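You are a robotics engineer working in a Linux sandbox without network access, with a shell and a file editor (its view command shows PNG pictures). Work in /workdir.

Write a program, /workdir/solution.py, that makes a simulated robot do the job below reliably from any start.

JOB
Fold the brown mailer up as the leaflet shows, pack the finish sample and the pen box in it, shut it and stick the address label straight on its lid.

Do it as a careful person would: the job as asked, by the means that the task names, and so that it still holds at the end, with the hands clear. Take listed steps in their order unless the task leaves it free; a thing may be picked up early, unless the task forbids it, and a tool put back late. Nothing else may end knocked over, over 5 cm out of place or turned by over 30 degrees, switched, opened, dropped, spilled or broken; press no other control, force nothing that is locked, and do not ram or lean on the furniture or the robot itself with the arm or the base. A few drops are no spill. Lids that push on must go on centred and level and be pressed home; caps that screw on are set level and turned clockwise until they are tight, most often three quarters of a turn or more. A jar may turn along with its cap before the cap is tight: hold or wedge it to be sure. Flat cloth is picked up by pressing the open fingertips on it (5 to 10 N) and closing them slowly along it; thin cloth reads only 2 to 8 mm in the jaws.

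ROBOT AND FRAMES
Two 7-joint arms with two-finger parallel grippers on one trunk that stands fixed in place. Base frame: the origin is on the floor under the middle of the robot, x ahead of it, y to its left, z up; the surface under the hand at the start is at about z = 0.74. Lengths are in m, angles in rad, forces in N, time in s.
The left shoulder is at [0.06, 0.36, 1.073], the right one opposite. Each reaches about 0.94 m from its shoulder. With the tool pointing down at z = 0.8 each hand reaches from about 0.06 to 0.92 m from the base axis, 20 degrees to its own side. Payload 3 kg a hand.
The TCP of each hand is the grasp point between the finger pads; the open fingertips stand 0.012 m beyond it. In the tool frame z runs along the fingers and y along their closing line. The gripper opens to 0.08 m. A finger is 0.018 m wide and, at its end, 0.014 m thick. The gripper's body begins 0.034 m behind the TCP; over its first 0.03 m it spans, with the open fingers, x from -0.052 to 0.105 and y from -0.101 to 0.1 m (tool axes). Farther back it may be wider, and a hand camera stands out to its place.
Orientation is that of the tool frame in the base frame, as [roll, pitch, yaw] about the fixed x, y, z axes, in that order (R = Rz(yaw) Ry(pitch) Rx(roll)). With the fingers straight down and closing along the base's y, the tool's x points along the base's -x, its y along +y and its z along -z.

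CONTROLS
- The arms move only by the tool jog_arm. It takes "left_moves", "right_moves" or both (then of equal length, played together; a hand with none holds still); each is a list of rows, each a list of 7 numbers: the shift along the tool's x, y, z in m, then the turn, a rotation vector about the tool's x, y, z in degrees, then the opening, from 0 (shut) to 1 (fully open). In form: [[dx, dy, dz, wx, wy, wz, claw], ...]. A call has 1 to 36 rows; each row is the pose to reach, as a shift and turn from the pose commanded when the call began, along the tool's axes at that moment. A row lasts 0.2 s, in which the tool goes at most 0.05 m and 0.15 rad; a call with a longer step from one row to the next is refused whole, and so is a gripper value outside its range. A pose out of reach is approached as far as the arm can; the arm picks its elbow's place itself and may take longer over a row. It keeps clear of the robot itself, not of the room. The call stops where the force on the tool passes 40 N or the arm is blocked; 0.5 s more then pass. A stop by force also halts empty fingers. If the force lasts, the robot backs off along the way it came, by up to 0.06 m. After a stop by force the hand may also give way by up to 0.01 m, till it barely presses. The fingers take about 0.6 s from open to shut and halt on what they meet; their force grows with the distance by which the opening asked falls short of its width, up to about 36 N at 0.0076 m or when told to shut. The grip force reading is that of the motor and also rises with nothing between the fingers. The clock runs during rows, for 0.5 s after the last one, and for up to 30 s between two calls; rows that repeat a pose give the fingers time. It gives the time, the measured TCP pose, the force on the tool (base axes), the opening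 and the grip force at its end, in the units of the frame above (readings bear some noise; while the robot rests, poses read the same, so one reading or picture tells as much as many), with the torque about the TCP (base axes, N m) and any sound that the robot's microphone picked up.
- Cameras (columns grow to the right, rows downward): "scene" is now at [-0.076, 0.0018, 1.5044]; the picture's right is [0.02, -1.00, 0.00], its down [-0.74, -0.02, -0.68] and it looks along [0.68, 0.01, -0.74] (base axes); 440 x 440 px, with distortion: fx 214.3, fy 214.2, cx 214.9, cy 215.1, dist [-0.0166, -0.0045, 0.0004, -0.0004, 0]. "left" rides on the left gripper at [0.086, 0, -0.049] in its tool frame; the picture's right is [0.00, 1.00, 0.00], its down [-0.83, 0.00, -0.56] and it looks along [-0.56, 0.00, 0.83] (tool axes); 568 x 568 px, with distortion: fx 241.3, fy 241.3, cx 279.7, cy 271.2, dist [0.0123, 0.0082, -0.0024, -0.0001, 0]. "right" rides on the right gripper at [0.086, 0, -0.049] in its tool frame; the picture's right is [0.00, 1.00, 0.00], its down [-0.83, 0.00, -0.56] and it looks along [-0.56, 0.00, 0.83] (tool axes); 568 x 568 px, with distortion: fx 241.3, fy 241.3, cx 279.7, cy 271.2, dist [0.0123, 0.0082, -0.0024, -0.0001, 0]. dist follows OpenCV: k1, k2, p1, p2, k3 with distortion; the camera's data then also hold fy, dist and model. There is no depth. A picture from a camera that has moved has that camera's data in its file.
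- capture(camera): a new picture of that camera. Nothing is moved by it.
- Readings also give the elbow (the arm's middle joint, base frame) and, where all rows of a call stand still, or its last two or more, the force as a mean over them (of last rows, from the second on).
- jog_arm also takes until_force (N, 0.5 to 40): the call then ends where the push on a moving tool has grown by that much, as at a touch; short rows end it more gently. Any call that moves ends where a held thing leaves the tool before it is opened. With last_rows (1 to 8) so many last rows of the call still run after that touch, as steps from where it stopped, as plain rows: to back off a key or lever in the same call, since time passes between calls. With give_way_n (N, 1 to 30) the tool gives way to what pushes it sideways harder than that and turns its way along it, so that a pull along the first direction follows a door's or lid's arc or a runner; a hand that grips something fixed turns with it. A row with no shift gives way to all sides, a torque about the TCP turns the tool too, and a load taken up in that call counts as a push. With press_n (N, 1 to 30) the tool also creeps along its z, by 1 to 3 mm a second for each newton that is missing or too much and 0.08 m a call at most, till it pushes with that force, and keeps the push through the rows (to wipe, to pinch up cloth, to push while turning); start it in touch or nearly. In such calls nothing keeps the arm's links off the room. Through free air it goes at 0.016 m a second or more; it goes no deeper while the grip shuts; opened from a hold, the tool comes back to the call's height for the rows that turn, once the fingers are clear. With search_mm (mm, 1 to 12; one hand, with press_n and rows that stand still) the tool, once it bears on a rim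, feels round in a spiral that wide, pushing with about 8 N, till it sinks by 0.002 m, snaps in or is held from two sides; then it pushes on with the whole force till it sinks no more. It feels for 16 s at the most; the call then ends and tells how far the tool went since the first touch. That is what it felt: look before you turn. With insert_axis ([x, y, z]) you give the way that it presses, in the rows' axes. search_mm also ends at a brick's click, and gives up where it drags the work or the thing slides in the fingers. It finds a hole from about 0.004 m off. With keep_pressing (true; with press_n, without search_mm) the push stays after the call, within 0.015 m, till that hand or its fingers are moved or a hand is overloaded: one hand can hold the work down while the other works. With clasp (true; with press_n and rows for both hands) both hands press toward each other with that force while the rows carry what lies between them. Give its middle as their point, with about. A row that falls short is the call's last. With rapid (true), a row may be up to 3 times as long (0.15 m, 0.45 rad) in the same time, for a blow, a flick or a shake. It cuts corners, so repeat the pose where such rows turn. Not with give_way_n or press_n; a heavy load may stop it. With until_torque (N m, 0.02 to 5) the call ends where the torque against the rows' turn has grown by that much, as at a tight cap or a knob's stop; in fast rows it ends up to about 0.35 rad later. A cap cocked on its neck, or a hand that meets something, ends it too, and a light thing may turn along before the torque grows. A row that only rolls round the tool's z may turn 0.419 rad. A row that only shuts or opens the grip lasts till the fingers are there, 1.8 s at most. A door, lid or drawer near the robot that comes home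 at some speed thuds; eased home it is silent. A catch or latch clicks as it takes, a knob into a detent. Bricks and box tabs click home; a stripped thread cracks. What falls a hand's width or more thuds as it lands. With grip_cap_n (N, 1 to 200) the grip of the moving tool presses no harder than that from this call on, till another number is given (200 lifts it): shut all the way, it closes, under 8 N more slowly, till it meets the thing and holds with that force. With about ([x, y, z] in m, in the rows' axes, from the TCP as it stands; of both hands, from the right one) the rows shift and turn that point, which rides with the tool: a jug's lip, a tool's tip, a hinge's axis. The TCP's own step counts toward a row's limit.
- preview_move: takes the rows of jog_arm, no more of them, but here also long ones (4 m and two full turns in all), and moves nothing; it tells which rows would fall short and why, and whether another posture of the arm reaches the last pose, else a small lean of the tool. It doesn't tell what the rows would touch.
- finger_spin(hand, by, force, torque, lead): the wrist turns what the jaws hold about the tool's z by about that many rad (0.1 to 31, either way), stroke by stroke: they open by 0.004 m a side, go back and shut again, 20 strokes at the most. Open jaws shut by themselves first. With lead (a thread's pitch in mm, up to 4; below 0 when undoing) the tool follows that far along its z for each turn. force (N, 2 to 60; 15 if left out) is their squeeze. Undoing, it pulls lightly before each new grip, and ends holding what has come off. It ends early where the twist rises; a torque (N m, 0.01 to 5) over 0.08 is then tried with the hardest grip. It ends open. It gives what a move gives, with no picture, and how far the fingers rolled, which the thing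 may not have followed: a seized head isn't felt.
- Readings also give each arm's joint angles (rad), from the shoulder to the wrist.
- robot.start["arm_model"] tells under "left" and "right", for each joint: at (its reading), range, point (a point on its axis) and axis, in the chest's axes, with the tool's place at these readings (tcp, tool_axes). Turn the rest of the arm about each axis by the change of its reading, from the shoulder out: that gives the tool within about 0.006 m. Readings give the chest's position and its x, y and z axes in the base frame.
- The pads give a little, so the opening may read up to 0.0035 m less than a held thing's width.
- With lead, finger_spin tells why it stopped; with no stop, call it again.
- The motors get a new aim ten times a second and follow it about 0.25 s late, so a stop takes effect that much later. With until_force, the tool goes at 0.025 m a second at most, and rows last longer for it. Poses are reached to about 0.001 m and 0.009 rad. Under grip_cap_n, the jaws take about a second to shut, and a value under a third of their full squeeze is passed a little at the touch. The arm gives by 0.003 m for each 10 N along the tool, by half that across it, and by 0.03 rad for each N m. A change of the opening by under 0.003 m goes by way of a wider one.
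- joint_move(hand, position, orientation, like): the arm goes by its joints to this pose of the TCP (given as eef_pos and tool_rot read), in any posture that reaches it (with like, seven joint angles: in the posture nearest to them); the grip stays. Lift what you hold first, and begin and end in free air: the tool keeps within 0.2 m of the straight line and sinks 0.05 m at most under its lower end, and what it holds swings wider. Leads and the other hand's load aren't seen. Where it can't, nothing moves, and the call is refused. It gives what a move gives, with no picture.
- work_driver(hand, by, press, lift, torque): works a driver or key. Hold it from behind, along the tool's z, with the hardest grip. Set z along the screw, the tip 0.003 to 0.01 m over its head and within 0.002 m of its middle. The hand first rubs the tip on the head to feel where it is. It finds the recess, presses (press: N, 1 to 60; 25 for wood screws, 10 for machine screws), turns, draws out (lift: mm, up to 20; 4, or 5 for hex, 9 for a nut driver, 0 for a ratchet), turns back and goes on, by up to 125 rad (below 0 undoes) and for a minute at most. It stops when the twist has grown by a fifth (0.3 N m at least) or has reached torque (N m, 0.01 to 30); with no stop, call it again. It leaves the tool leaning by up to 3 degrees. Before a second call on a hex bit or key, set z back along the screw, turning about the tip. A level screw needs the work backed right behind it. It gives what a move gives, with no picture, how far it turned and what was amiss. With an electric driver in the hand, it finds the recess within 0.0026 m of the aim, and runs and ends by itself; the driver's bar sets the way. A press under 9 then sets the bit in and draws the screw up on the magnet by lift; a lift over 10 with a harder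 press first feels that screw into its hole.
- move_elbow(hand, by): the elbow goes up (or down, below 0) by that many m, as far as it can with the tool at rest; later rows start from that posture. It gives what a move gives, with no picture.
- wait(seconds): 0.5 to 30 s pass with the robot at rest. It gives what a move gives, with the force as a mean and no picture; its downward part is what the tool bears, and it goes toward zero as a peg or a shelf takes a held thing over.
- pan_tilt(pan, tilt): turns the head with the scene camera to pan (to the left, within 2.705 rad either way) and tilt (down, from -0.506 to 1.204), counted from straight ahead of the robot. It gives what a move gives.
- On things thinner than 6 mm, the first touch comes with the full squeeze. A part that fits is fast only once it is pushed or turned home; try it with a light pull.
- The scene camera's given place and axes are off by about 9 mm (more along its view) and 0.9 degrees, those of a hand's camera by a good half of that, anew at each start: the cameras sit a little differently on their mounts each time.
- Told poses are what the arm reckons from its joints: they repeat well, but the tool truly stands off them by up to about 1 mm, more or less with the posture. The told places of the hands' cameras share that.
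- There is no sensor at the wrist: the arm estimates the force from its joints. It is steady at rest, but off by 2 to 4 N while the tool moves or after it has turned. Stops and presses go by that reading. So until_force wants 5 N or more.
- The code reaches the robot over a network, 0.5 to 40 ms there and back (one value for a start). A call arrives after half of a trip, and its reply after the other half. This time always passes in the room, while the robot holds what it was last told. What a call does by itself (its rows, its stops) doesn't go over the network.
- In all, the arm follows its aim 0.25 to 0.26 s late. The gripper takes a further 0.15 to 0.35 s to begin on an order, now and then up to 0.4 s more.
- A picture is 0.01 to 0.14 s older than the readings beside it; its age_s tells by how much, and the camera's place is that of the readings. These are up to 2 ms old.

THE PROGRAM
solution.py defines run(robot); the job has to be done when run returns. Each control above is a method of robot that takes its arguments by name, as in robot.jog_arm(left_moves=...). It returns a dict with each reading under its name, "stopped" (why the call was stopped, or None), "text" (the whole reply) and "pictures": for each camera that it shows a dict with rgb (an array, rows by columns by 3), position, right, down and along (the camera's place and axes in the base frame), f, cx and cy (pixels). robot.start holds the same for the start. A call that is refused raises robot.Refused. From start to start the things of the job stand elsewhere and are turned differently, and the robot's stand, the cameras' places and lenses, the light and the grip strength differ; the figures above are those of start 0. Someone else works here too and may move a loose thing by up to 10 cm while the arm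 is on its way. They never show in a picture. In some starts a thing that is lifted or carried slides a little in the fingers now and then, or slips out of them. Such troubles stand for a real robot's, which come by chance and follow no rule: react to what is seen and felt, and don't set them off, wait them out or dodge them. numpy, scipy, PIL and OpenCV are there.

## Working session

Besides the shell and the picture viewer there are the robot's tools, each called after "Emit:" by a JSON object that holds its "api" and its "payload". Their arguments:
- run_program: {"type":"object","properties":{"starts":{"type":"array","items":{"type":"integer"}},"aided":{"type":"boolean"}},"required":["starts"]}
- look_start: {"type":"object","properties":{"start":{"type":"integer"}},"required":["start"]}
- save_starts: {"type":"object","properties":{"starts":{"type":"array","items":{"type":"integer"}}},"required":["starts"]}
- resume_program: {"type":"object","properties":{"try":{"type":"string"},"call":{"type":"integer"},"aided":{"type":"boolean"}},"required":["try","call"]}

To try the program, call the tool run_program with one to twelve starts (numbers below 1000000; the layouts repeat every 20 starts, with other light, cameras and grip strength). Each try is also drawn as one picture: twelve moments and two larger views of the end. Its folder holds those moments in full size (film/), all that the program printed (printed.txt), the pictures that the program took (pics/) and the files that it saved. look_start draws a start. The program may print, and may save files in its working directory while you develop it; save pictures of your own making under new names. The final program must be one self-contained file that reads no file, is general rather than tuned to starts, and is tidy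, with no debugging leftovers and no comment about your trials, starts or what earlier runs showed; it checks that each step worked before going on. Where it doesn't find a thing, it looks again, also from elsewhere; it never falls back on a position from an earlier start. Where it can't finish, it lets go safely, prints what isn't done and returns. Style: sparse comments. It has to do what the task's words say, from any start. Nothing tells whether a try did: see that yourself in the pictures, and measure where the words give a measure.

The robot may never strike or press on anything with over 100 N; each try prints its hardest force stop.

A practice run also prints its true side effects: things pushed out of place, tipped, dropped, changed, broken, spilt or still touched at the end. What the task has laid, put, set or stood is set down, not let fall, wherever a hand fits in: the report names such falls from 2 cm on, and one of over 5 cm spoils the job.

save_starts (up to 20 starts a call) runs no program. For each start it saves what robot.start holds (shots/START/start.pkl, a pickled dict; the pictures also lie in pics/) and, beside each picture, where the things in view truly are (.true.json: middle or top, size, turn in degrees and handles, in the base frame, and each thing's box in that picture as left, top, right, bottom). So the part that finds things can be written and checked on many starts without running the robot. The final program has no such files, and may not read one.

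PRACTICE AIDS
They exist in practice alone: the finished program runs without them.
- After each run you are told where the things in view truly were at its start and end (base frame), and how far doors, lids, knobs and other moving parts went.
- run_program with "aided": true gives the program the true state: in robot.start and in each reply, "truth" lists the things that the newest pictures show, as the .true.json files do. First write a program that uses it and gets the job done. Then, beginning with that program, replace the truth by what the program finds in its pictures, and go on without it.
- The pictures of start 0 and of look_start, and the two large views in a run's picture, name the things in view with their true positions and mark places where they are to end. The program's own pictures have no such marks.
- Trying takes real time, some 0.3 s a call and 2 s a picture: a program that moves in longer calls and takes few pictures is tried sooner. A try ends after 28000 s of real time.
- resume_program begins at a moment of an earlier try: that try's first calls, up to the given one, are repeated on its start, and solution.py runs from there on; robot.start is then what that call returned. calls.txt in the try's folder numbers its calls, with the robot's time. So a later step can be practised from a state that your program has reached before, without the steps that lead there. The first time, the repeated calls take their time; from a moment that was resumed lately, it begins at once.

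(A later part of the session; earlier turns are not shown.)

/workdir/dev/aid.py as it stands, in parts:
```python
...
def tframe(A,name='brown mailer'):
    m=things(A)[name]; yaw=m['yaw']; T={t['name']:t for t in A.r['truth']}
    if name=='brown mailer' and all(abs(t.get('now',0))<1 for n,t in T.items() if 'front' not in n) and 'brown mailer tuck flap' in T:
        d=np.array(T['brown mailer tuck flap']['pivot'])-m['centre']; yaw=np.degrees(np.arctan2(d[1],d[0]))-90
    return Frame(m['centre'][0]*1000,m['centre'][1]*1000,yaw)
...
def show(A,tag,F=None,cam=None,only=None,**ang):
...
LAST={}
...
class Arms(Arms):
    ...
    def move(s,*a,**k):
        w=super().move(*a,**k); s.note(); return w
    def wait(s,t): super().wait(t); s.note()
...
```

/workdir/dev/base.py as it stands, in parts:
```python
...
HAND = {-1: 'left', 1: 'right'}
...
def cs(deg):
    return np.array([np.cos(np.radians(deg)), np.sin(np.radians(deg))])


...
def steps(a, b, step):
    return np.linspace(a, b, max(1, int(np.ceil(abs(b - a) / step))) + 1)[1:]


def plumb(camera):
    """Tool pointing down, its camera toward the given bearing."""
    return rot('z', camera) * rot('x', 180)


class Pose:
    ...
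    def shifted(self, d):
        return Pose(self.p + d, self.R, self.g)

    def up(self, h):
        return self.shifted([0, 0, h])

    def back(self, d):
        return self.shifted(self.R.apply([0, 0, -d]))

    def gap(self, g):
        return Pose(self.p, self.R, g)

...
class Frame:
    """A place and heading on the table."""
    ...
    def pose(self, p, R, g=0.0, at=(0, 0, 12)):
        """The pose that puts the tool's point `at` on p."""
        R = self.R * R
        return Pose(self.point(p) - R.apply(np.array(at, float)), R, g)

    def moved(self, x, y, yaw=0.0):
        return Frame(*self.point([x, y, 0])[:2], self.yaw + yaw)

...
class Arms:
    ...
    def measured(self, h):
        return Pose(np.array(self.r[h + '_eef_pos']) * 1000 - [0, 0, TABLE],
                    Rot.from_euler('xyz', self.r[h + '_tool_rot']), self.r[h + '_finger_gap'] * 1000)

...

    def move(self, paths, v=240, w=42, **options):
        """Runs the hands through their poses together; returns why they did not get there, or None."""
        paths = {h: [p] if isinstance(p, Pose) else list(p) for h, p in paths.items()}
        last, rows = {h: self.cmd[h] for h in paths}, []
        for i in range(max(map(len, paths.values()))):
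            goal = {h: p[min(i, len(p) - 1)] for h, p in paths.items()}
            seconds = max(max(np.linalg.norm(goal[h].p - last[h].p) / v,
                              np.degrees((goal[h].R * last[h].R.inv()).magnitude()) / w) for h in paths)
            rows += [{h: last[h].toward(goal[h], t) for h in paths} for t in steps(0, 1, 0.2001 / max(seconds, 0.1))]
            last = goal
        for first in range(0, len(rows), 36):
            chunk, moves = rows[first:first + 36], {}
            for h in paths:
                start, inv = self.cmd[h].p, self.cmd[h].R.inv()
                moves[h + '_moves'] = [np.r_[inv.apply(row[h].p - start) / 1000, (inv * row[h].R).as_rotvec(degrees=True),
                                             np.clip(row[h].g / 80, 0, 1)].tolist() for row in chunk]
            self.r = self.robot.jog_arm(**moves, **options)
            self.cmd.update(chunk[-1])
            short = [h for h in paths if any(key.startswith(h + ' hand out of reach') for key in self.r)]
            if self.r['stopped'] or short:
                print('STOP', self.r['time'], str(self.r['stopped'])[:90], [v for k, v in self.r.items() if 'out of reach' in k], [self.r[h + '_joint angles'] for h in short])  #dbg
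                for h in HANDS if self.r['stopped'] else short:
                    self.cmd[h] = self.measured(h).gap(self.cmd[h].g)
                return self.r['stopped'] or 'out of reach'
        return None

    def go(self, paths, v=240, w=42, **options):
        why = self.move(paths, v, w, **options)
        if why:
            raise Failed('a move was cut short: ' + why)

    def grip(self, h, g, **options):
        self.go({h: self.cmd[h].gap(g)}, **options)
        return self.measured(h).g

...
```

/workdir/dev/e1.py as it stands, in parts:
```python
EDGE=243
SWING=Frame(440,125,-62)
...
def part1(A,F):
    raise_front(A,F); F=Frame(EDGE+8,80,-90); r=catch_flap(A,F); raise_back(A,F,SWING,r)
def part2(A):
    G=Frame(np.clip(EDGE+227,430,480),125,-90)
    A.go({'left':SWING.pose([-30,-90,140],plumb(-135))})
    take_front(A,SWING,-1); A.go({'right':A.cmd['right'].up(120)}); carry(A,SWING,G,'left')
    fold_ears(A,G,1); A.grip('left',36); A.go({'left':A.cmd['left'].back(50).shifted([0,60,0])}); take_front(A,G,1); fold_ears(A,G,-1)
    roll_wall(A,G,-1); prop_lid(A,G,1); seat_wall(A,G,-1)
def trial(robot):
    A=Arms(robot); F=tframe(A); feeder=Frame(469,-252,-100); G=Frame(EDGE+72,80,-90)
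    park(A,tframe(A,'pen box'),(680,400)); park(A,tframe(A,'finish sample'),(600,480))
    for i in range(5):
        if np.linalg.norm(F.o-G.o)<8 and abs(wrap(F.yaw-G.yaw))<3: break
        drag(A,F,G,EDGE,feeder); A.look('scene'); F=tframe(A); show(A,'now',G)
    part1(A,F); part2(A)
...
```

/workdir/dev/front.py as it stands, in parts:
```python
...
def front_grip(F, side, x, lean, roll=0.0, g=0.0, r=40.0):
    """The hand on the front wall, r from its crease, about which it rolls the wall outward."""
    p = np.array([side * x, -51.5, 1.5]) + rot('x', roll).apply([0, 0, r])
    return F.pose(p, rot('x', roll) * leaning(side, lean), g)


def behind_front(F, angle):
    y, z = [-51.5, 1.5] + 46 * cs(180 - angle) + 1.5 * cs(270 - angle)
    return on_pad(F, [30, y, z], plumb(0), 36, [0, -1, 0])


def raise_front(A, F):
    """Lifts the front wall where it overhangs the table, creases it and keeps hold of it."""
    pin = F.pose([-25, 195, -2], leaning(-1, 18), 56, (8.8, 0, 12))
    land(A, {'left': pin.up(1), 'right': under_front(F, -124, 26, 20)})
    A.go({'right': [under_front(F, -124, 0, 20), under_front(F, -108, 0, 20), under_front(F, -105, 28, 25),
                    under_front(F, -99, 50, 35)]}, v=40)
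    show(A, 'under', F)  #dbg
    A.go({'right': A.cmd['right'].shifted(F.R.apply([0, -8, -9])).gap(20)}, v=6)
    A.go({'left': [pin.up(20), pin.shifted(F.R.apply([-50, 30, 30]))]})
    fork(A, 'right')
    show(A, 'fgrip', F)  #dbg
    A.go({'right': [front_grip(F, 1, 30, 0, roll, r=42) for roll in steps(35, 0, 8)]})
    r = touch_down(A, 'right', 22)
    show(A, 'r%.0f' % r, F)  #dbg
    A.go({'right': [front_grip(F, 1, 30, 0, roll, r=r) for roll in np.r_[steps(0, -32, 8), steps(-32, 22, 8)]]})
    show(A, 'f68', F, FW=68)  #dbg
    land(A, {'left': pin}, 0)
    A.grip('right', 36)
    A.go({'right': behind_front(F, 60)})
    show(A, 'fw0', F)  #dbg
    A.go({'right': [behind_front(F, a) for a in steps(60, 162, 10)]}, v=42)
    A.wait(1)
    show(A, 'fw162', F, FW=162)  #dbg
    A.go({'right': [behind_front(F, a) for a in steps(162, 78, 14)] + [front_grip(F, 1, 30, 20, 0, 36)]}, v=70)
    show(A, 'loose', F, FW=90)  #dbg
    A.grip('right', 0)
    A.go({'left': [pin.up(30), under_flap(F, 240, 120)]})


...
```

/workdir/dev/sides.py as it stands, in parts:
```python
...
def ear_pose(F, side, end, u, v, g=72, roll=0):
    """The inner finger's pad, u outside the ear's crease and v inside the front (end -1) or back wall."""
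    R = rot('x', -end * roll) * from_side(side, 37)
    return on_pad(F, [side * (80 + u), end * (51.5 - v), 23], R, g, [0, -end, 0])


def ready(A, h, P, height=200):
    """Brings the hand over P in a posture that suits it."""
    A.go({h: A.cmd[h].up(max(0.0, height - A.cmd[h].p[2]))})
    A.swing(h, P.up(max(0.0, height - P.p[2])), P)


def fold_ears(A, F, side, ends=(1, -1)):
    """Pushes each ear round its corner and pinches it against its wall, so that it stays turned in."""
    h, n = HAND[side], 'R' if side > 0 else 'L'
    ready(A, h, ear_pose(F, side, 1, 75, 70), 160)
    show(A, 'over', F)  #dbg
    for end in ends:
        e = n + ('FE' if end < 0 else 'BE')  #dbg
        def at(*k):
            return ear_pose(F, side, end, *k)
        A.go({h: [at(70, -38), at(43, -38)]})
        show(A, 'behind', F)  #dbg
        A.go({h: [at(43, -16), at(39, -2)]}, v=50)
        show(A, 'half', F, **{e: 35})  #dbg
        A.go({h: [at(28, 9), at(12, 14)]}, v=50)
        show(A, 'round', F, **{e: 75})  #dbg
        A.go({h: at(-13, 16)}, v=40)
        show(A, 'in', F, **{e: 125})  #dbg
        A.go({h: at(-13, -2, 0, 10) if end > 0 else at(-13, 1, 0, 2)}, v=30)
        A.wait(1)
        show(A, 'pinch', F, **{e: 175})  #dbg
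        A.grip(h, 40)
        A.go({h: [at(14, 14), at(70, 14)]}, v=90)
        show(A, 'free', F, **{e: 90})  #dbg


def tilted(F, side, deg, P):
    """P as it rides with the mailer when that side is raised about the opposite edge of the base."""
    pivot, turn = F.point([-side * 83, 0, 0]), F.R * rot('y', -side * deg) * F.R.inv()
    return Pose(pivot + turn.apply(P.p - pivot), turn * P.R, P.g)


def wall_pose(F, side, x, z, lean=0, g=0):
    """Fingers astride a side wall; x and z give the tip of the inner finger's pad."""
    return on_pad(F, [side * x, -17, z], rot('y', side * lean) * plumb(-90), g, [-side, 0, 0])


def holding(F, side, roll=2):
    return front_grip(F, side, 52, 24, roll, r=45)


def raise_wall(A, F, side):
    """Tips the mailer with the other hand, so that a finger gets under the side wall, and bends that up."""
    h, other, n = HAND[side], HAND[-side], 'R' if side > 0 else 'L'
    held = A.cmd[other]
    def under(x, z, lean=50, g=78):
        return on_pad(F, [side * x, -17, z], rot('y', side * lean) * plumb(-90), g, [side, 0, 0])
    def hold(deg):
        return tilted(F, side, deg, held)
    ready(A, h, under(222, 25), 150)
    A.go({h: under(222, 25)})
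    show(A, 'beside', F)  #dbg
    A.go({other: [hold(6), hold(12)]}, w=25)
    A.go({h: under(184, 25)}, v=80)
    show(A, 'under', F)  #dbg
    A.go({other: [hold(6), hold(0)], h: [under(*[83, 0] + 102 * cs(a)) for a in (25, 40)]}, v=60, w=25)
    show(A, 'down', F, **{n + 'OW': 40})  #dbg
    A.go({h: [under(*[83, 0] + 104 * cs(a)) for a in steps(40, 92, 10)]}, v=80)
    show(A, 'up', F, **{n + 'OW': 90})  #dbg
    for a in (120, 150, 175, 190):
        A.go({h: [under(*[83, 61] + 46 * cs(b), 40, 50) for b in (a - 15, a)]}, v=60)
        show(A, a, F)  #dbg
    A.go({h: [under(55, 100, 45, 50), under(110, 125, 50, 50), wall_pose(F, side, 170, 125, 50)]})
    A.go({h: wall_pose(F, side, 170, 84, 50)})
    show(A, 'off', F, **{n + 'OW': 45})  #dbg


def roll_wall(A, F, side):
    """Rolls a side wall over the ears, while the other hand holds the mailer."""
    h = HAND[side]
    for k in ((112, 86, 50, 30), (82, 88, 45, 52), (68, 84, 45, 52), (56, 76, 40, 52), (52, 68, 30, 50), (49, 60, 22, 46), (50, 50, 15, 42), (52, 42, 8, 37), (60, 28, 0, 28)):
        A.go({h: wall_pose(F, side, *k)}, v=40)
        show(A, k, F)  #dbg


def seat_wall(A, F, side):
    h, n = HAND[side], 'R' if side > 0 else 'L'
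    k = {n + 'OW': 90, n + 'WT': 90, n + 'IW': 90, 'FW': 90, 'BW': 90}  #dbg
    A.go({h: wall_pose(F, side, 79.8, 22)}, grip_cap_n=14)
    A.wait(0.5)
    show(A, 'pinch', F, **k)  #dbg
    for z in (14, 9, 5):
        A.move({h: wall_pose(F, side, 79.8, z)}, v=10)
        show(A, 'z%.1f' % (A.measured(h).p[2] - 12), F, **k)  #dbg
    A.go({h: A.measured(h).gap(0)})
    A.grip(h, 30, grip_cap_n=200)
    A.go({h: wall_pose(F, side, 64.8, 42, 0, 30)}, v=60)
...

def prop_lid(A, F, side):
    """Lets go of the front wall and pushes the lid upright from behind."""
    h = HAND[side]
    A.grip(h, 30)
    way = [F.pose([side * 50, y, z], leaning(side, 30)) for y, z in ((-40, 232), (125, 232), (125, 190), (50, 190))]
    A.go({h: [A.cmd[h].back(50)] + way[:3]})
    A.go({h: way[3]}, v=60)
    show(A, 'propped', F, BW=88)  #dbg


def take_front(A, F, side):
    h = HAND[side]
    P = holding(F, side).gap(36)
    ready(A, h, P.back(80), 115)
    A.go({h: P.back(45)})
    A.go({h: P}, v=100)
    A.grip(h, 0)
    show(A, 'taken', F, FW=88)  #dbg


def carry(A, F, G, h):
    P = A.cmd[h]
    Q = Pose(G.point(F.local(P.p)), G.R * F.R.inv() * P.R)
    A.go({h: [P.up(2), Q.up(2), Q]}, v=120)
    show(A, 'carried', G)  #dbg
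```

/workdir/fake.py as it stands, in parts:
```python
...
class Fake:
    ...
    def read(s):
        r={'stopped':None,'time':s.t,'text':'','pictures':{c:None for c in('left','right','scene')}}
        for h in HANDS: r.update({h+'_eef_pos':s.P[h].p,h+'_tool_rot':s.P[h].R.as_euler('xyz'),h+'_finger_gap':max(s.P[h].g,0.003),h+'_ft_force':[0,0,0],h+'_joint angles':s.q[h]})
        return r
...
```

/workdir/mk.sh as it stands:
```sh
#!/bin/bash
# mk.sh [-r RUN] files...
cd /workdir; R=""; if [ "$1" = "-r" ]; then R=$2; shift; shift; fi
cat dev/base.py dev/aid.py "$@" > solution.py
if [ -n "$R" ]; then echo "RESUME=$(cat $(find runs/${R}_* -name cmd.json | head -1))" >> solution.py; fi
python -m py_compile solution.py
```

```bash
cd /workdir
cat > dev/e4.py <<'E'
def trial(robot):
    A=Arms(robot); F=tframe(A).moved(0,1); h='right'
    FINE.extend(['FW'])
    def to(a,b): A.move({h:[behind_front(F,x) for x in steps(a,b,10)]},v=40)
    to(60,128); show(A,128,F)
    for a in (132,136,139): to(a-4,a); show(A,a,F)
    for a,t in ((139,1),(139,10),(139,30),(139,30),(100,30)):
        A.wait(t); show(A,'held %d'%t,F); to(a,68); show(A,'free',F); A.wait(4); show(A,'4s',F); to(68,139 if t<30 or not LAST.get('x') else 100)
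        if t==30: LAST['x']=1
E
./mk.sh -r 047 dev/front.py dev/sides.py dev/e4.py
```

```text
(no output)
```

Emit:
{"api": "resume_program", "payload": {"try": "047_start16", "call": 36, "aided": true}}

```text
start 16: the program ran to its end; ended at 215 s after 24 calls; force stops 0; side effects: parcel front is still touched; parcel lid is still touched; parcel flap is still touched; picture: runs/053_start16/film.png
truly, at the start (base frame, m): brown mailer middle [0.455, 0.114, 0.741], turned -66.0 degrees; finish sample middle [0.369, 0.372, 0.748], turned 56.0 degrees; brown mailer inside top [0.458, 0.116, 0.743], turned -66.0 degrees; pen box middle [0.522, 0.359, 0.748], turned -124.0 degrees; address label middle [0.426, -0.245, 0.815], turned -100.0 degrees; leaflet middle [0.815, 0.008, 0.873], turned -94.0 degrees; brown mailer left lid wing middle [0.563, 0.265, 0.741], turned to 0.0 degrees (shut 90.0, open 0.0); brown mailer left back ear middle [0.485, 0.24, 0.741], turned to 0.0 degrees (shut 90.0, open 0.0); brown mailer right inner wall middle [0.528, -0.048, 0.741], turned to -0.0 degrees (shut 90.0, open 0.0); brown mailer left inner wall middle [0.382, 0.276, 0.741], turned to -0.0 degrees (shut 90.0, open 0.0); brown mailer right back ear middle [0.569, 0.053, 0.741], turned to 0.0 degrees (shut 90.0, open 0.0); brown mailer right wall top middle [0.514, -0.019, 0.741], turned to -0.0 degrees (shut 90.0, open 0.0); brown mailer right lid wing middle [0.64, 0.094, 0.741], turned to 0.0 degrees (shut 90.0, open 0.0); brown mailer left wall top middle [0.395, 0.247, 0.741], turned to -0.0 degrees (shut 90.0, open 0.0); brown mailer right outer wall middle [0.501, 0.011, 0.741], turned to -0.0 degrees (shut 90.0, open 0.0); brown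 mailer left outer wall middle [0.408, 0.217, 0.741], turned to -0.0 degrees (shut 90.0, open 0.0)
truly, at the end (base frame, m): brown mailer middle [0.321, 0.079, 0.742], turned -88.0 degrees; finish sample middle [0.6, 0.481, 0.748], turned 56.0 degrees; brown mailer inside top [0.325, 0.079, 0.743], turned -88.0 degrees; address label middle [0.426, -0.245, 0.815], turned -100.0 degrees; brown mailer front wall middle [0.274, 0.077, 0.77], turned to 99.1 degrees (shut 90.0, open 0.0); brown mailer lid middle [0.482, 0.085, 0.741], turned to 0.0 degrees (shut 90.0, open 0.0); brown mailer tuck flap middle [0.557, 0.088, 0.741], turned to 0.0 degrees (shut 90.0, open 0.0); brown mailer right front ear middle [0.278, -0.025, 0.769], turned to -1.0 degrees (shut 90.0, open 0.0); brown mailer left lid wing middle [0.478, 0.178, 0.742], turned to 0.5 degrees (shut 90.0, open 0.0); brown mailer right outer wall middle [0.326, -0.034, 0.742], turned to -0.0 degrees (shut 90.0, open 0.0); brown mailer back wall middle [0.402, 0.082, 0.741], turned to 0.1 degrees (shut 90.0, open 0.0); brown mailer right lid wing middle [0.485, -0.008, 0.742], turned to 0.1 degrees (shut 90.0, open 0.0); brown mailer right wall top middle [0.327, -0.067, 0.742], turned to 0.4 degrees (shut 90.0, open 0.0); brown mailer left front ear middle [0.27, 0.179, 0.769], turned to -1.0 degrees (shut 90.0, open 0.0); brown mailer right back ear middle [0.405, -0.02, 0.742], turned to 0.1 degrees (shut 90.0, open 0.0); brown mailer left back ear middle [0.397, 0.184, 0.742], turned to 0.4 degrees (shut 90.0, open 0.0)
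truly, parts that move: brown mailer left lid wing turns from 90 (shut) to 0 (open) degrees: 0 at the start, 0 to 0.6 on the way, 0.5 at the end; brown mailer left back ear turns from 90 (shut) to 0 (open) degrees: 0 at the start, 0 to 0.4 on the way, 0.4 at the end; brown mailer right inner wall turns from 90 (shut) to 0 (open) degrees: -0 at the start, -0 to -0 on the way, -0 at the end; brown mailer left inner wall turns from 90 (shut) to 0 (open) degrees: -0 at the start, -0 to -0 on the way, -0 at the end; brown mailer right back ear turns from 90 (shut) to 0 (open) degrees: 0 at the start, 0 to 0.1 on the way, 0.1 at the end; brown mailer right wall top turns from 90 (shut) to 0 (open) degrees: -0 at the start, -0 to 0.5 on the way, 0.4 at the end; brown mailer right lid wing turns from 90 (shut) to 0 (open) degrees: 0 at the start, 0 to 0.1 on the way, 0.1 at the end; brown mailer left wall top turns from 90 (shut) to 0 (open) degrees: -0 at the start, -0 to -0 on the way, -0 at the end
128 t=68 M(0 0 2) -0/1  [128.6] l(-2 -1 12|55.8) r(0 -2 3|36.0)
132 t=68 M(0 0 2) -0/0  [132.0] l(-1 -1 13|55.8) r(0 -2 4|36.0)
136 t=69 M(0 0 1) -0/0  [134.9] l(-2 -1 13|55.8) r(1 -3 4|36.0)
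139 t=70 M(0 0 1) -0/0 LFE=-2 RFE=-2 [137.1] l(-1 -1 12|55.8) r(1 -3 6|36.0)
held 1 t=71 M(0 0 1) -0/0 LFE=-4 RFE=-4 [137.8] l(-1 -1 12|55.8) r(1 -3 5|36.0)
free t=73 M(0 0 2) -0/0 LFE=-1 RFE=-1 [76.1] l(0 -1 12|55.8) r(1 1 1|35.6)
4s t=78 M(0 0 2) -0/0  [76.0] l(-1 -2 12|55.8) r(1 1 1|35.6)
held 10 t=90 M(0 0 1) -0/0 LFE=-4 RFE=-4 [137.7] l(-1 -1 12|55.8) r(1 -2 4|36.0)
free t=92 M(0 0 2) -0/0 LFE=-1 RFE=-1 [81.8] l(-1 0 11|55.8) r(0 0 1|35.6)
4s t=97 M(0 0 2) -0/0  [81.8] l(-1 0 12|55.8) r(0 0 1|35.6)
held 30 t=130 M(0 0 1) -0/0 LFE=-5 RFE=-5 [138.1] l(-1 1 11|55.8) r(0 -4 4|36.0)
free t=132 M(0 0 2) -0/0 LFE=-1 RFE=-1 [82.2] l(-1 1 11|55.8) r(0 1 0|35.6)
4s t=136 M(0 0 2) -0/0  [82.2] l(-1 1 12|55.8) r(0 1 1|35.6)
held 30 t=169 M(0 0 1) -0/0 LFE=-4 RFE=-4 [138.1] l(0 1 12|55.8) r(0 -4 4|36.0)
free t=171 M(0 0 2) -0/0 LFE=-1 RFE=-1 [82.2] l(0 1 12|55.8) r(0 2 2|35.6)
4s t=175 M(0 0 2) -0/0  [82.2] l(0 2 11|55.8) r(0 2 2|35.6)
held 30 t=207 M(0 0 2) -0/0  [98.9] l(-1 2 11|55.8) r(-1 0 2|35.6)
free t=209 M(0 0 2) -0/0  [82.2] l(0 3 11|55.8) r(0 2 0|35.6)
4s t=213 M(0 0 2) -0/0  [82.2] l(-1 3 11|55.8) r(0 2 0|35.6)
```

```bash
cd /workdir && python - <<'E'
s=open('dev/sides.py').read()
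a=s.index("def roll_wall"); b=s.index("def prop_lid")
s=s[:a]+'''def roll_wall(A, F, side):
    """Rolls a side wall over the ears, while the other hand holds the mailer."""
    h = HAND[side]
    way = ((112, 86, 50, 50), (82, 88, 45, 52), (56, 76, 40, 52), (49, 60, 22, 46), (52, 42, 8, 37), (60, 26, 0, 28))
    A.go({h: [wall_pose(F, side, *k) for k in way]}, v=45)
    show(A, 'rolled', F, BW=80, FW=90)  #dbg
    A.go({h: wall_pose(F, side, 79.8, 37)}, v=7, grip_cap_n=18, jump=True)
    show(A, 'pinch', F, BW=80, FW=90)  #dbg


def seat_wall(A, F, side):
    h = HAND[side]
    A.move({h: wall_pose(F, side, 79.8, 2)}, v=10, until_force=32)
    show(A, 'z%.1f' % (A.measured(h).p[2] - 12), F, BW=80, FW=90)  #dbg
    print({k: v for k, v in A.r.items() if 'heard' in k})  #dbg
    A.go({h: A.measured(h).gap(0)})


'''+s[b:]
s=s.replace("""    for a in (120, 150, 175, 190):
        A.go({h: [under(*[83, 61] + 46 * cs(b), 40, 50) for b in (a - 15, a)]}, v=60)
        show(A, a, F)  #dbg
""","""    A.go({h: [under(*[83, 61] + 46 * cs(a), 40, 50) for a in steps(90, 190, 15)]}, v=60)
    show(A, 'over', F, BW=80)  #dbg
""")
open('dev/sides.py','w').write(s)
s=open('dev/base.py').read()
s=s.replace("def move(self, paths, v=240, w=42, **options):","def move(self, paths, v=240, w=42, jump=False, **options):")
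s=s.replace("""            rows += [{h: last[h].toward""","""            if jump:
                last = {h: last[h].gap(goal[h].g) for h in paths}
            rows += [{h: last[h].toward""")
open('dev/base.py','w').write(s)
E
grep -n ' 23[01]\.' runs/046_start16/calls.txt
cat > dev/e4.py <<'E'
def trial(robot):
    A=Arms(robot); F=Frame(469.5,125,-89.5); G=Frame(470,205,-90)
    FINE.extend(['ROW','RWT','RIW'])
    carry(A,F,G,'left'); A.go({'left':holding(G,-1,0)}); raise_wall(A,G,1); roll_wall(A,G,1); seat_wall(A,G,1)
def dry(robot,F):
    A=Arms(robot); G=Frame(470,205,-90); robot.extra={"feeder":(.469,-.252,-100)}; show(A,'x',G,BW=80,L=8,FW=90,RBE=96,RFE=96)
    take_front(A,G,-1); A.go({'left':holding(G,-1,0)}); raise_wall(A,G,1); roll_wall(A,G,1); seat_wall(A,G,1)
E
./mk.sh -r 046 dev/front.py dev/sides.py dev/e4.py; python fake.py 0 0 0
```

```text
95:95 231.0 s jog_arm
beside t=12 n=19 l.tip-/FW=-4@0 l.fin-/FW=4@0
under t=14 n=7 l.tip-/FW=-4@3 l.fin-/FW=4@0 l.fin-/LFE=5@3
down t=15 n=5 l.tip-/FW=-4@0 l.fin-/FW=4@3 l.fin-/LFE=6@0
up t=17 n=6 r.tip-/RIW=-5@5 l.tip-/FW=-4@0 l.fin-/FW=4@0
over t=19 n=8 r.body/RIW=-39@7 r.fin-/RIW=-15@3 r.tip-/RIW=-12@1 l.tip-/FW=-4@0 r.sbox/RIW=-3@7 r.fin-/RWT=-2@7
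off t=22 n=7 l.tip-/FW=-4@0 r.tip+/RIW=-3@6 l.fin-/FW=4@0
rolled t=26 n=20 r.body/RIW=-37@12 r.fin-/RIW=-9@11 r.tip-/RIW=-6@8 r.tip-/RWT=-5@9 l.sbox/r.body=-1@19 r.fin-/RWT=0@10
pinch t=28 n=9 r.body/RIW=-10@0 r.tip+/RFE=-6@8 r.tip-/RFE=-4@0 l.sbox/r.body=-0@0 r.fin-/RFE=4@0 r.fin+/RFE=4@8
z2.0 t=32 n=18 r.body/RIW=-31@17 r.body/RFE=-10@17 r.tip-/ROW=-9@17 r.tip+/RFE=-6@16 r.sbox/RBE=-4@17 r.body/RWT=-1@17
{}
total 33
```

Emit:
{"api": "resume_program", "payload": {"try": "046_start16", "call": 95, "aided": true}}

```text
start 16: the program ran to its end; ended at 262 s after 16 calls; force stops 0; side effects: parcel front is still touched; parcel right side is still touched; parcel right inner is still touched; parcel right roll is still touched; picture: runs/054_start16/film.png
truly, at the start (base frame, m): brown mailer middle [0.455, 0.114, 0.741], turned -66.0 degrees; finish sample middle [0.369, 0.372, 0.748], turned 56.0 degrees; brown mailer inside top [0.458, 0.116, 0.743], turned -66.0 degrees; pen box middle [0.522, 0.359, 0.748], turned -124.0 degrees; address label middle [0.426, -0.245, 0.815], turned -100.0 degrees; leaflet middle [0.815, 0.008, 0.873], turned -94.0 degrees; brown mailer left lid wing middle [0.563, 0.265, 0.741], turned to 0.0 degrees (shut 90.0, open 0.0); brown mailer left back ear middle [0.485, 0.24, 0.741], turned to 0.0 degrees (shut 90.0, open 0.0); brown mailer right inner wall middle [0.528, -0.048, 0.741], turned to -0.0 degrees (shut 90.0, open 0.0); brown mailer left inner wall middle [0.382, 0.276, 0.741], turned to -0.0 degrees (shut 90.0, open 0.0); brown mailer right back ear middle [0.569, 0.053, 0.741], turned to 0.0 degrees (shut 90.0, open 0.0); brown mailer right wall top middle [0.514, -0.019, 0.741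], turned to -0.0 degrees (shut 90.0, open 0.0); brown mailer right lid wing middle [0.64, 0.094, 0.741], turned to 0.0 degrees (shut 90.0, open 0.0); brown mailer left wall top middle [0.395, 0.247, 0.741], turned to -0.0 degrees (shut 90.0, open 0.0); brown mailer right outer wall middle [0.501, 0.011, 0.741], turned to -0.0 degrees (shut 90.0, open 0.0); brown mailer left outer wall middle [0.408, 0.217, 0.741], turned to -0.0 degrees (shut 90.0, open 0.0)
truly, at the end (base frame, m): brown mailer middle [0.471, 0.206, 0.742], turned -90.0 degrees; brown mailer right front ear middle [0.442, 0.126, 0.77], turned to 89.8 degrees (shut 90.0, open 0.0); brown mailer right outer wall middle [0.471, 0.123, 0.771], turned to 90.3 degrees (shut 90.0, open 0.0); brown mailer right inner wall middle [0.471, 0.129, 0.775], turned to 117.4 degrees (shut 90.0, open 0.0); brown mailer right wall top middle [0.471, 0.126, 0.802], turned to 62.2 degrees (shut 90.0, open 0.0); brown mailer right back ear middle [0.505, 0.126, 0.773], turned to 89.8 degrees (shut 90.0, open 0.0); brown mailer left front ear middle [0.419, 0.308, 0.771], turned to 0.0 degrees (shut 90.0, open 0.0); brown mailer front wall middle [0.419, 0.206, 0.771], turned to 89.2 degrees (shut 90.0, open 0.0); brown mailer left outer wall middle [0.471, 0.319, 0.743], turned to 0.7 degrees (shut 90.0, open 0.0); brown mailer back wall middle [0.528, 0.206, 0.771], turned to 80.2 degrees (shut 90.0, open 0.0); brown mailer right lid wing middle [0.535, 0.112, 0.85], turned to 0.7 degrees (shut 90.0, open 0.0); brown mailer left wall top middle [0.471, 0.352, 0.744], turned to 1.2 degrees (shut 90.0, open 0.0); brown mailer left back ear middle [0.527, 0.309, 0.771], turned to -1.2 degrees (shut 90.0, open 0.0);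 brown mailer left lid wing middle [0.535, 0.299, 0.851], turned to 0.3 degrees (shut 90.0, open 0.0); brown mailer lid middle [0.535, 0.206, 0.85], turned to 7.0 degrees (shut 90.0, open 0.0); brown mailer tuck flap middle [0.539, 0.205, 0.926], turned to -0.6 degrees (shut 90.0, open 0.0)
truly, parts that move: brown mailer left lid wing turns from 90 (shut) to 0 (open) degrees: 0 at the start, 0 to 0.4 on the way, 0.3 at the end; brown mailer left back ear turns from 90 (shut) to 0 (open) degrees: 0 at the start, -1.3 to 0 on the way, -1.2 at the end; brown mailer right inner wall turns from 90 (shut) to 0 (open) degrees: -0 at the start, -0 to 117.4 on the way, 117.4 at the end; brown mailer left inner wall turns from 90 (shut) to 0 (open) degrees: -0 at the start, -0 to 0.5 on the way, 0.5 at the end; brown mailer right back ear turns from 90 (shut) to 0 (open) degrees: 0 at the start, -10.1 to 172 on the way, 89.8 at the end; brown mailer right wall top turns from 90 (shut) to 0 (open) degrees: -0 at the start, -0 to 70.3 on the way, 62.2 at the end; brown mailer right lid wing turns from 90 (shut) to 0 (open) degrees: 0 at the start, 0 to 0.7 on the way, 0.7 at the end; brown mailer left wall top turns from 90 (shut) to 0 (open) degrees: -0 at the start, -0 to 3.4 on the way, 1.2 at the end
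carried t=233 M(-1 1 2) 0/1 BW=79 FW=87 L=7 RFE=96 [0.2 0.4] l(-1 -3 2|2.6) r(2 -1 -9|72.3) q[0.3,0.2,-0.0,2.7,1.4,0.4,-2.6] [0.2,0.5,0.4,2.4,1.9,0.7,0.2]
beside t=239 M(-1 1 2) 0/0 FW=89 [0.0 0.2 0.3] l(-1 -4 2|2.6) r(0 -2 -6|78.2) q[0.3,0.2,-0.1,2.7,1.3,0.4,-2.5] [0.7,0.5,-0.1,2.3,1.9,0.7,-1.1]
under t=241 M(-6 1 15) 0/7 LOW=3 LWT=3 RBE=95 [0.0 0.2 0.3] l(-2 -2 3|2.6) r(0 -2 -5|78.2)
down t=243 M(-2 1 3) 0/1 LOW=1 LWT=1 [34.2 7.5 6.1] l(-3 -4 4|2.6) r(0 -3 -6|78.2)
up t=244 M(-2 1 3) 0/1  [87.8 6.6 5.5] l(-2 -4 3|2.6) r(1 -1 -7|78.2)
over t=247 M(-2 1 2) 0/1 BW=78 [90.5 70.3 55.0] l(-3 -4 3|2.6) r(-1 -1 0|49.8) q[0.3,0.2,-0.0,2.7,1.3,0.4,-2.5] [0.6,0.7,0.4,1.9,1.4,0.2,-0.4]
off t=250 M(-1 1 2) 0/1  [47.0 33.8 24.7] l(-3 -2 1|2.6) r(0 -2 -6|0.0)
rolled t=255 M(-1 1 2) 0/1 BW=79 FW=90 RBE=89 RFE=93 [88.7 69.0 88.7] l(0 -2 0|2.6) r(-1 0 -3|27.1)
pinch t=257 M(0 0 3) 0/0 BW=79 FW=89 RFE=90 [90.2 62.9 116.7] l(0 -2 3|2.6) r(2 -1 -6|8.9)
STOP 261.2 stopped in row 18 (right hand): the force on the tool changed by as much as was asked; the [] []
z18.8 t=261 M(-1 1 2) 0/0 BW=80 FW=89 [90.3 62.3 117.4] l(-1 -3 2|2.6) r(0 -1 3|8.9)
{}
```

```bash
cd /workdir && grep -n ' 13[5-8]\.' runs/052_start16/calls.txt
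cat > dev/e4.py <<'E'
def trial(robot):
    A=Arms(robot); G=Frame(428.5,126,-90); h='left'
    FINE.extend(['FW','LOW','LWT','LIW'])
    def at(*k): return wall_pose(G,-1,*k)
    def sh(t): show(A,'%s z%.1f f%.0f'%(t,A.measured(h).p[2]-12,A.r[h+'_finger_force']),G)
    for roll in (14,11,9,7,5,3):
        A.go({'right':holding(G,1,roll).up(4)}); sh('roll%d'%roll)
        for z in (25,14,6):
            A.move({h:at(79.8,z)},v=10); sh(z)
            if 'click' in A.r['text']: print(A.r.get('heard')); return
        A.go({h:at(79.8,30)},v=20)
E
./mk.sh -r 052 dev/front.py dev/sides.py dev/e4.py
```

```text
89:89 135.6 s jog_arm
90:90 136.6 s wait
91:91 137.9 s jog_arm
```

Emit:
{"api": "resume_program", "payload": {"try": "052_start16", "call": 90, "aided": true}}

```text
start 16: the program ran to its end; ended at 162 s after 19 calls; force stops 0; side effects: parcel front is still touched; parcel left side is still touched; parcel left inner is still touched; parcel left roll is still touched; picture: runs/055_start16/film.png
truly, at the start (base frame, m): brown mailer middle [0.455, 0.114, 0.741], turned -66.0 degrees; finish sample middle [0.369, 0.372, 0.748], turned 56.0 degrees; brown mailer inside top [0.458, 0.116, 0.743], turned -66.0 degrees; pen box middle [0.522, 0.359, 0.748], turned -124.0 degrees; address label middle [0.426, -0.245, 0.815], turned -100.0 degrees; leaflet middle [0.815, 0.008, 0.873], turned -94.0 degrees; brown mailer left lid wing middle [0.563, 0.265, 0.741], turned to 0.0 degrees (shut 90.0, open 0.0); brown mailer left back ear middle [0.485, 0.24, 0.741], turned to 0.0 degrees (shut 90.0, open 0.0); brown mailer right inner wall middle [0.528, -0.048, 0.741], turned to -0.0 degrees (shut 90.0, open 0.0); brown mailer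 left inner wall middle [0.382, 0.276, 0.741], turned to -0.0 degrees (shut 90.0, open 0.0); brown mailer right back ear middle [0.569, 0.053, 0.741], turned to 0.0 degrees (shut 90.0, open 0.0); brown mailer right wall top middle [0.514, -0.019, 0.741], turned to -0.0 degrees (shut 90.0, open 0.0); brown mailer right lid wing middle [0.64, 0.094, 0.741], turned to 0.0 degrees (shut 90.0, open 0.0); brown mailer left wall top middle [0.395, 0.247, 0.741], turned to -0.0 degrees (shut 90.0, open 0.0); brown mailer right outer wall middle [0.501, 0.011, 0.741], turned to -0.0 degrees (shut 90.0, open 0.0); brown mailer left outer wall middle [0.408, 0.217, 0.741], turned to -0.0 degrees (shut 90.0, open 0.0)
truly, at the end (base frame, m): brown mailer middle [0.427, 0.126, 0.741], turned -90.0 degrees; finish sample middle [0.6, 0.481, 0.748], turned 56.0 degrees; brown mailer inside top [0.431, 0.126, 0.743], turned -90.0 degrees; pen box middle [0.68, 0.401, 0.748], turned -124.0 degrees; address label middle [0.426, -0.245, 0.815], turned -100.0 degrees; brown mailer left outer wall middle [0.426, 0.21, 0.771], turned to 89.8 degrees (shut 90.0, open 0.0); brown mailer left inner wall middle [0.426, 0.203, 0.772], turned to 94.7 degrees (shut 90.0, open 0.0); brown mailer left front ear middle [0.394, 0.206, 0.772], turned to 89.4 degrees (shut 90.0, open 0.0); brown mailer left wall top middle [0.426, 0.206, 0.801], turned to 85.7 degrees (shut 90.0, open 0.0); brown mailer right front ear middle [0.373, 0.023, 0.769], turned to 0.3 degrees (shut 90.0, open 0.0); brown mailer front wall middle [0.372, 0.126, 0.77], turned to 83.0 degrees (shut 90.0, open 0.0); brown mailer right outer wall middle [0.428, 0.013, 0.742], turned to 0.9 degrees (shut 90.0, open 0.0); brown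 mailer left back ear middle [0.506, 0.229, 0.742], turned to 0.4 degrees (shut 90.0, open 0.0); brown mailer right wall top middle [0.428, -0.02, 0.743], turned to 0.6 degrees (shut 90.0, open 0.0); brown mailer back wall middle [0.508, 0.127, 0.742], turned to 0.1 degrees (shut 90.0, open 0.0); brown mailer right inner wall middle [0.429, -0.052, 0.744], turned to 0.4 degrees (shut 90.0, open 0.0)
truly, parts that move: brown mailer left lid wing turns from 90 (shut) to 0 (open) degrees: 0 at the start, 0 to 0 on the way, 0 at the end; brown mailer left back ear turns from 90 (shut) to 0 (open) degrees: 0 at the start, 0 to 0.4 on the way, 0.4 at the end; brown mailer right inner wall turns from 90 (shut) to 0 (open) degrees: -0 at the start, -0 to 0.4 on the way, 0.4 at the end; brown mailer left inner wall turns from 90 (shut) to 0 (open) degrees: -0 at the start, -0 to 116.7 on the way, 94.7 at the end; brown mailer right back ear turns from 90 (shut) to 0 (open) degrees: 0 at the start, 0 to 0 on the way, 0 at the end; brown mailer right wall top turns from 90 (shut) to 0 (open) degrees: -0 at the start, -0 to 0.6 on the way, 0.6 at the end; brown mailer right lid wing turns from 90 (shut) to 0 (open) degrees: 0 at the start, 0 to 0 on the way, 0 at the end; brown mailer left wall top turns from 90 (shut) to 0 (open) degrees: -0 at the start, -0 to 88.4 on the way, 85.7 at the end
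roll14 z37.5 f14 t=138 M(0 0 5) 0/3 LFE=90 [80.6 90.0 67.3 112.6] l(1 -1 -1|9.2) r(0 2 5|2.6)
25 z30.9 f14 t=139 M(1 -1 2) -1/1  [80.1 90.0 67.2 112.7] l(1 1 18|9.2) r(-1 5 4|2.6)
14 z19.6 f15 t=141 M(1 -2 2) -1/0  [79.9 90.1 65.9 114.0] l(-1 0 16|9.2) r(0 4 5|2.6)
6 z18.0 f14 t=142 M(1 -2 1) -1/0  [80.0 90.1 64.9 114.9] l(-4 -2 35|9.2) r(-1 4 5|2.6)
roll11 z28.2 f14 t=145 M(-3 0 8) 0/4 ROW=3 [80.2 90.2 63.1 116.7] l(-5 1 -6|9.2) r(4 -1 6|2.6)
25 z25.1 f14 t=146 M(-2 0 6) 0/3  [80.3 90.2 63.3 116.4] l(-2 0 -1|9.2) r(0 0 6|2.6)
14 z18.3 f13 t=148 M(0 0 1) 0/0 ROW=1 [80.2 90.1 64.9 114.9] l(-1 -2 13|9.2) r(-1 3 5|2.6)
6 z17.8 f14 t=149 M(0 -2 1) 0/0  [80.3 90.1 66.1 113.8] l(-5 -7 34|9.2) r(-1 4 3|2.6)
roll9 z27.9 f15 t=151 M(-4 -1 7) 1/3 ROW=3 [80.5 90.1 65.0 114.8] l(-6 1 -5|9.6) r(6 -2 7|2.6)
25 z24.9 f14 t=152 M(-3 -1 5) 1/2  [80.6 90.1 65.9 114.0] l(-4 0 0|9.2) r(1 0 7|2.6)
14 z18.1 f13 t=154 M(0 -2 1) 0/0 ROW=1 [80.8 90.0 67.7 112.3] l(-5 -3 12|9.2) r(2 0 1|2.6)
6 z17.5 f14 t=155 M(0 -2 1) 0/0  [81.1 90.1 70.6 109.5] l(-6 -5 34|9.2) r(1 3 1|2.6)
roll7 z27.7 f15 t=158 M(-4 -1 7) 1/3  [82.3 90.0 68.4 111.6] l(-6 2 -7|9.6) r(5 -2 6|2.6)
25 z24.3 f15 t=159 M(-2 -1 5) 1/2  [82.5 89.9 69.1 110.9] l(-4 2 0|9.2) r(1 -1 5|2.6)
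14 z17.5 f14 t=160 M(0 -2 1) 1/0  [82.8 90.0 72.3 107.8] l(-2 -1 10|9.2) r(-1 1 2|2.6)
6 z16.0 f14 t=162 M(0 -2 1) 0/0  [83.0 89.8 85.7 94.7] l(-4 -3 29|9.2) r(1 2 3|2.6) heard: click
click
```

```bash
cd /workdir
python - <<'E'
s=open('dev/front.py').read()
s=s.replace("""    A.go({'right': [behind_front(F, a) for a in steps(60, 162, 10)]}, v=42)
    A.wait(1)
    show(A, 'fw162', F, FW=162)  #dbg
    A.go({'right': [behind_front(F, a) for a in steps(162, 78, 14)] + [front_grip(F, 1, 30, 20, 0, 36)]}, v=70)
    show(A, 'loose', F, FW=90)  #dbg
""","""    A.go({'right': [behind_front(F, a) for a in steps(60, 132, 10)]}, v=42)
    A.move({'right': behind_front(F, 148)}, v=8, until_force=12)
    A.wait(10)
    show(A, 'fw148', F, FW=148)  #dbg
    A.go({'right': [behind_front(F, a) for a in steps(140, 76, 14)] + [front_grip(F, 1, 30, 20, 2, 36)]}, v=70)
    show(A, 'loose', F, FW=88)  #dbg
""")
s=s.replace("steps(-32, 22, 8)","steps(-32, 25, 8)")
open('dev/front.py','w').write(s)
s=open('dev/sides.py').read()
a=s.index("def fold_ears"); b=s.index("def wall_pose")
s=s[:a]+'''def fold_ear(A, F, side, end):
    """Pushes an ear round its corner and pinches it against its wall, so that it stays turned in."""
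    h, e = HAND[side], ('R' if side > 0 else 'L') + ('FE' if end < 0 else 'BE')
    def at(*k):
        return ear_pose(F, side, end, *k)
    A.go({h: [at(70, -38), at(43, -38)]})
    show(A, 'behind', F)  #dbg
    A.go({h: [at(43, -16), at(39, -2)]}, v=50)
    show(A, 'half', F, **{e: 35})  #dbg
    A.go({h: [at(28, 9), at(12, 14), at(-13, 16)]}, v=45)
    show(A, 'in', F, **{e: 125})  #dbg
    A.go({h: at(-13, 1, 0, 3)}, v=30)
    A.wait(0.5)
    show(A, 'pinch', F, **{e: 175})  #dbg


def leave_ear(A, F, side, end):
    A.grip(HAND[side], 40)
    A.go({HAND[side]: [ear_pose(F, side, end, u, 14) for u in (14, 70)]}, v=90)
    show(A, 'free', F, **{('R' if side > 0 else 'L') + ('FE' if end < 0 else 'BE'): 96})  #dbg


def fold_ears(A, F, side):
    """Ends with the hand holding the back wall."""
    ready(A, HAND[side], ear_pose(F, side, -1, 75, 0), 160)
    fold_ear(A, F, side, -1)
    leave_ear(A, F, side, -1)
    fold_ear(A, F, side, 1)


'''+s[b:]
s=s.replace("[side * x, -17, z]","[side * x, -22, z]")
s=s.replace("""    def hold(deg):
        return tilted(F, side, deg, held)
""","").replace("A.go({other: [hold(6), hold(12)]}, w=25)","A.go({other: held.up(70)}, v=90)").replace("other: [hold(6), hold(0)]","other: [held.up(30), held]").replace("v=60, w=25","v=60").replace("Tips the mailer","Lifts the mailer")
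a=s.index("def prop_lid"); b=s.index("def take_front")
s=s[:a]+'''def leave_front(A, F, side):
    h = HAND[side]
    A.grip(h, 36)
    A.go({h: [A.cmd[h].back(45), A.cmd[h].back(60).shifted(F.R.apply([side * 70, -20, 0]))]})


'''+s[b:]
s=s.replace("""    print({k: v for k, v in A.r.items() if 'heard' in k})  #dbg
    A.go({h: A.measured(h).gap(0)})
""","""    A.go({h: A.measured(h).gap(0)})
    A.grip(h, 36, grip_cap_n=200)
    A.go({h: A.cmd[h].up(60)}, v=120)
    n = 'R' if side > 0 else 'L'  #dbg
    show(A, 'seated', F, **{n + 'OW': 90, n + 'WT': 90, n + 'IW': 90})  #dbg
""")
open('dev/sides.py','w').write(s)
s=open('dev/e1.py').read()
a=s.index("def part2"); b=s.index("def trial")
s=s[:a]+'''def part2(A):
    G=Frame(np.clip(EDGE+227,430,480),125,-90)
    A.go({'left':G.pose([-200,-40,200],plumb(-135)),'right':A.cmd['right'].up(100)})
    take_front(A,SWING,1); carry(A,SWING,G,'right')
    fold_ears(A,G,-1); leave_ear(A,G,-1,1); leave_front(A,G,1); take_front(A,G,-1); fold_ears(A,G,1); leave_front(A,G,-1)
    raise_wall(A,G,-1); roll_wall(A,G,-1); seat_wall(A,G,-1)
    take_front(A,G,-1); leave_ear(A,G,1,1); H=G.moved(-80,0); carry(A,G,H,'left')
    raise_wall(A,H,1); roll_wall(A,H,1); seat_wall(A,H,1)
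'''+s[b:]
s=s.replace("""    A=Arms(robot); F=tframe(A); feeder""","""    if robot.start['time']>0:
        A=Arms(robot); part1(A,Frame(322,80,-88)); part2(A); return
    A=Arms(robot); F=tframe(A); feeder""")
open('dev/e1.py','w').write(s)
E
grep -n ' 39\.\| 40\.' runs/047_start16/calls.txt
./mk.sh -r 047 dev/drag.py dev/front.py dev/sides.py dev/e1.py; python fake.py 243 469 0 | sed 's/ [lr]\.[a-z+-]*\/[LR]\(IW\|WT\|OW\)=[-0-9@]*//g'
```

```text
19:19 39.3 s jog_arm
20:20 40.3 s jog_arm
21:21 40.3 s capture
under t=9 n=33 r.fin+/table=-1@22
f68 t=17 n=12 r.fin-/FW=4@11
fw0 t=23 n=14 r.tip-/FW=-4@0 r.fin-/FW=4@0
tipped t=45 n=15 r.tip-/FW=-8@14 r.fin-/FW=-5@14
in t=47 n=8 r.tip-/FW=-8@0 r.fin-/FW=-5@0
shut t=49 n=4 r.tip-/FW=-6@0 r.tip+/FW=-4@1 r.fin-/FW=2@0 r.fin+/FW=4@1
flap t=53 n=5 r.tip+/FW=-4@4 r.fin+/FW=4@4
b84 t=76 n=10 l.fin-/TF=1@9
pinch t=97 n=4 l.tip+/FW=-3@3 l.fin+/FW=5@3 l.fin+/LFE=5@3
half t=103 n=5 l.cam/LLW=-7@4
in t=105 n=7 l.cam/LLW=-13@1 l.cam/L=-5@5 l.stalk/LLW=-2@6 l.body/LLW=0@6 l.cam/TF=5@6
pinch t=107 n=4 l.tip-/BW=-10@3 l.fin-/BW=-3@3 l.fin-/LBE=-3@3 l.cam/LLW=-2@0 l.cam/L=-1@0 l.stalk/LLW=2@0
free t=109 n=7 l.cam/LLW=-8@3 l.stalk/LLW=0@2 l.cam/L=2@1 l.body/LLW=3@0
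taken t=117 n=26 l.tip-/LLW=-12@9 l.fin-/LLW=3@9
pinch t=127 n=4 r.tip-/FW=-3@3 r.fin-/FW=5@3 r.fin-/RFE=5@3
half t=133 n=5 r.cam/RLW=-7@4
in t=135 n=7 r.cam/RLW=-13@1 r.cam/L=-5@5 r.stalk/RLW=-2@6 r.body/RLW=2@6 r.cam/TF=5@6
pinch t=137 n=4 r.tip+/BW=-10@3 r.fin+/BW=-3@3 r.fin+/RBE=-3@3 r.cam/RLW=-2@0 r.cam/L=-1@0 r.body/RLW=0@3
beside t=143 n=22 r.tip+/BW=-10@0 r.tip+/RBE=-10@0 r.fin+/BW=-3@0 r.fin+/RBE=-3@0 r.body/RLW=0@0
under t=146 n=7 r.body/RLW=-29@2 r.fin+/RLW=-10@1 r.tip+/RBE=-7@0 r.tip+/BW=-7@0 r.fin+/BW=-4@0 r.fin+/RBE=-3@0
down t=147 n=7 r.body/RLW=-29@0 r.fin+/RLW=-11@3 r.tip+/BW=-10@6 r.tip+/RBE=-10@6 r.fin+/RBE=-4@5 r.fin+/BW=-4@5
up t=149 n=6 r.tip+/BW=-10@0 r.tip+/RBE=-10@0 r.fin+/BW=-3@0 r.fin+/RBE=-3@0 r.body/RLW=0@0
over t=151 n=8 r.tip+/RBE=-8@7
off t=154 n=7 r.tip+/BW=-8@0 r.tip+/RBE=-8@0 r.fin+/BW=-1@0 r.fin+/RBE=-1@0 r.body/RLW=3@0
rolled t=158 n=20 r.tip+/BW=-8@0 r.tip+/RBE=-8@0
pinch t=160 n=9 r.tip+/BW=-8@0 r.tip+/RBE=-8@0 l.tip-/LFE=-5@8 l.tip+/LFE=-5@0 r.fin+/BW=-1@0
z2.0 t=164 n=18 l.body/LFE=-10@17 r.tip+/BW=-8@0 r.tip+/RBE=-8@0 l.tip-/LFE=-5@17
seated t=167 n=5 l.body/LFE=-10@0 r.tip+/BW=-8@0 r.tip+/RBE=-8@0 l.tip-/LFE=-5@0 l.sbox/LBE=-2@0 r.fin+/BW=-1@0
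taken t=173 n=21 r.tip+/BW=-8@0 r.tip+/RBE=-8@0 r.fin+/BW=-1@0 r.fin+/RBE=-1@0 r.body/RLW=3@0 r.cam/RLW=3@0
free t=176 n=7 r.cam/RLW=-14@2 r.stalk/RLW=-7@2 r.cam/L=-3@1 r.body/RLW=3@0
carried t=177 n=6
beside t=182 n=20
down t=187 n=7
up t=188 n=6
over t=190 n=8
off t=193 n=7
rolled t=197 n=20 l.sbox/r.body=-1@19
pinch t=200 n=9 r.tip+/RFE=-5@8 r.tip-/RFE=-5@0 l.tip+/FW=-4@0 l.sbox/r.body=-0@0 r.fin-/RFE=3@0
z2.0 t=204 n=18 r.body/RFE=-10@17 r.tip+/RFE=-5@17 l.tip+/FW=-4@0 r.sbox/RBE=-2@17
seated t=206 n=5 r.body/RFE=-10@0 r.tip+/RFE=-5@0 l.tip+/FW=-4@0 r.sbox/RBE=-2@0 r.fin+/RFE=3@0 l.fin+/FW=4@0
total 206
```

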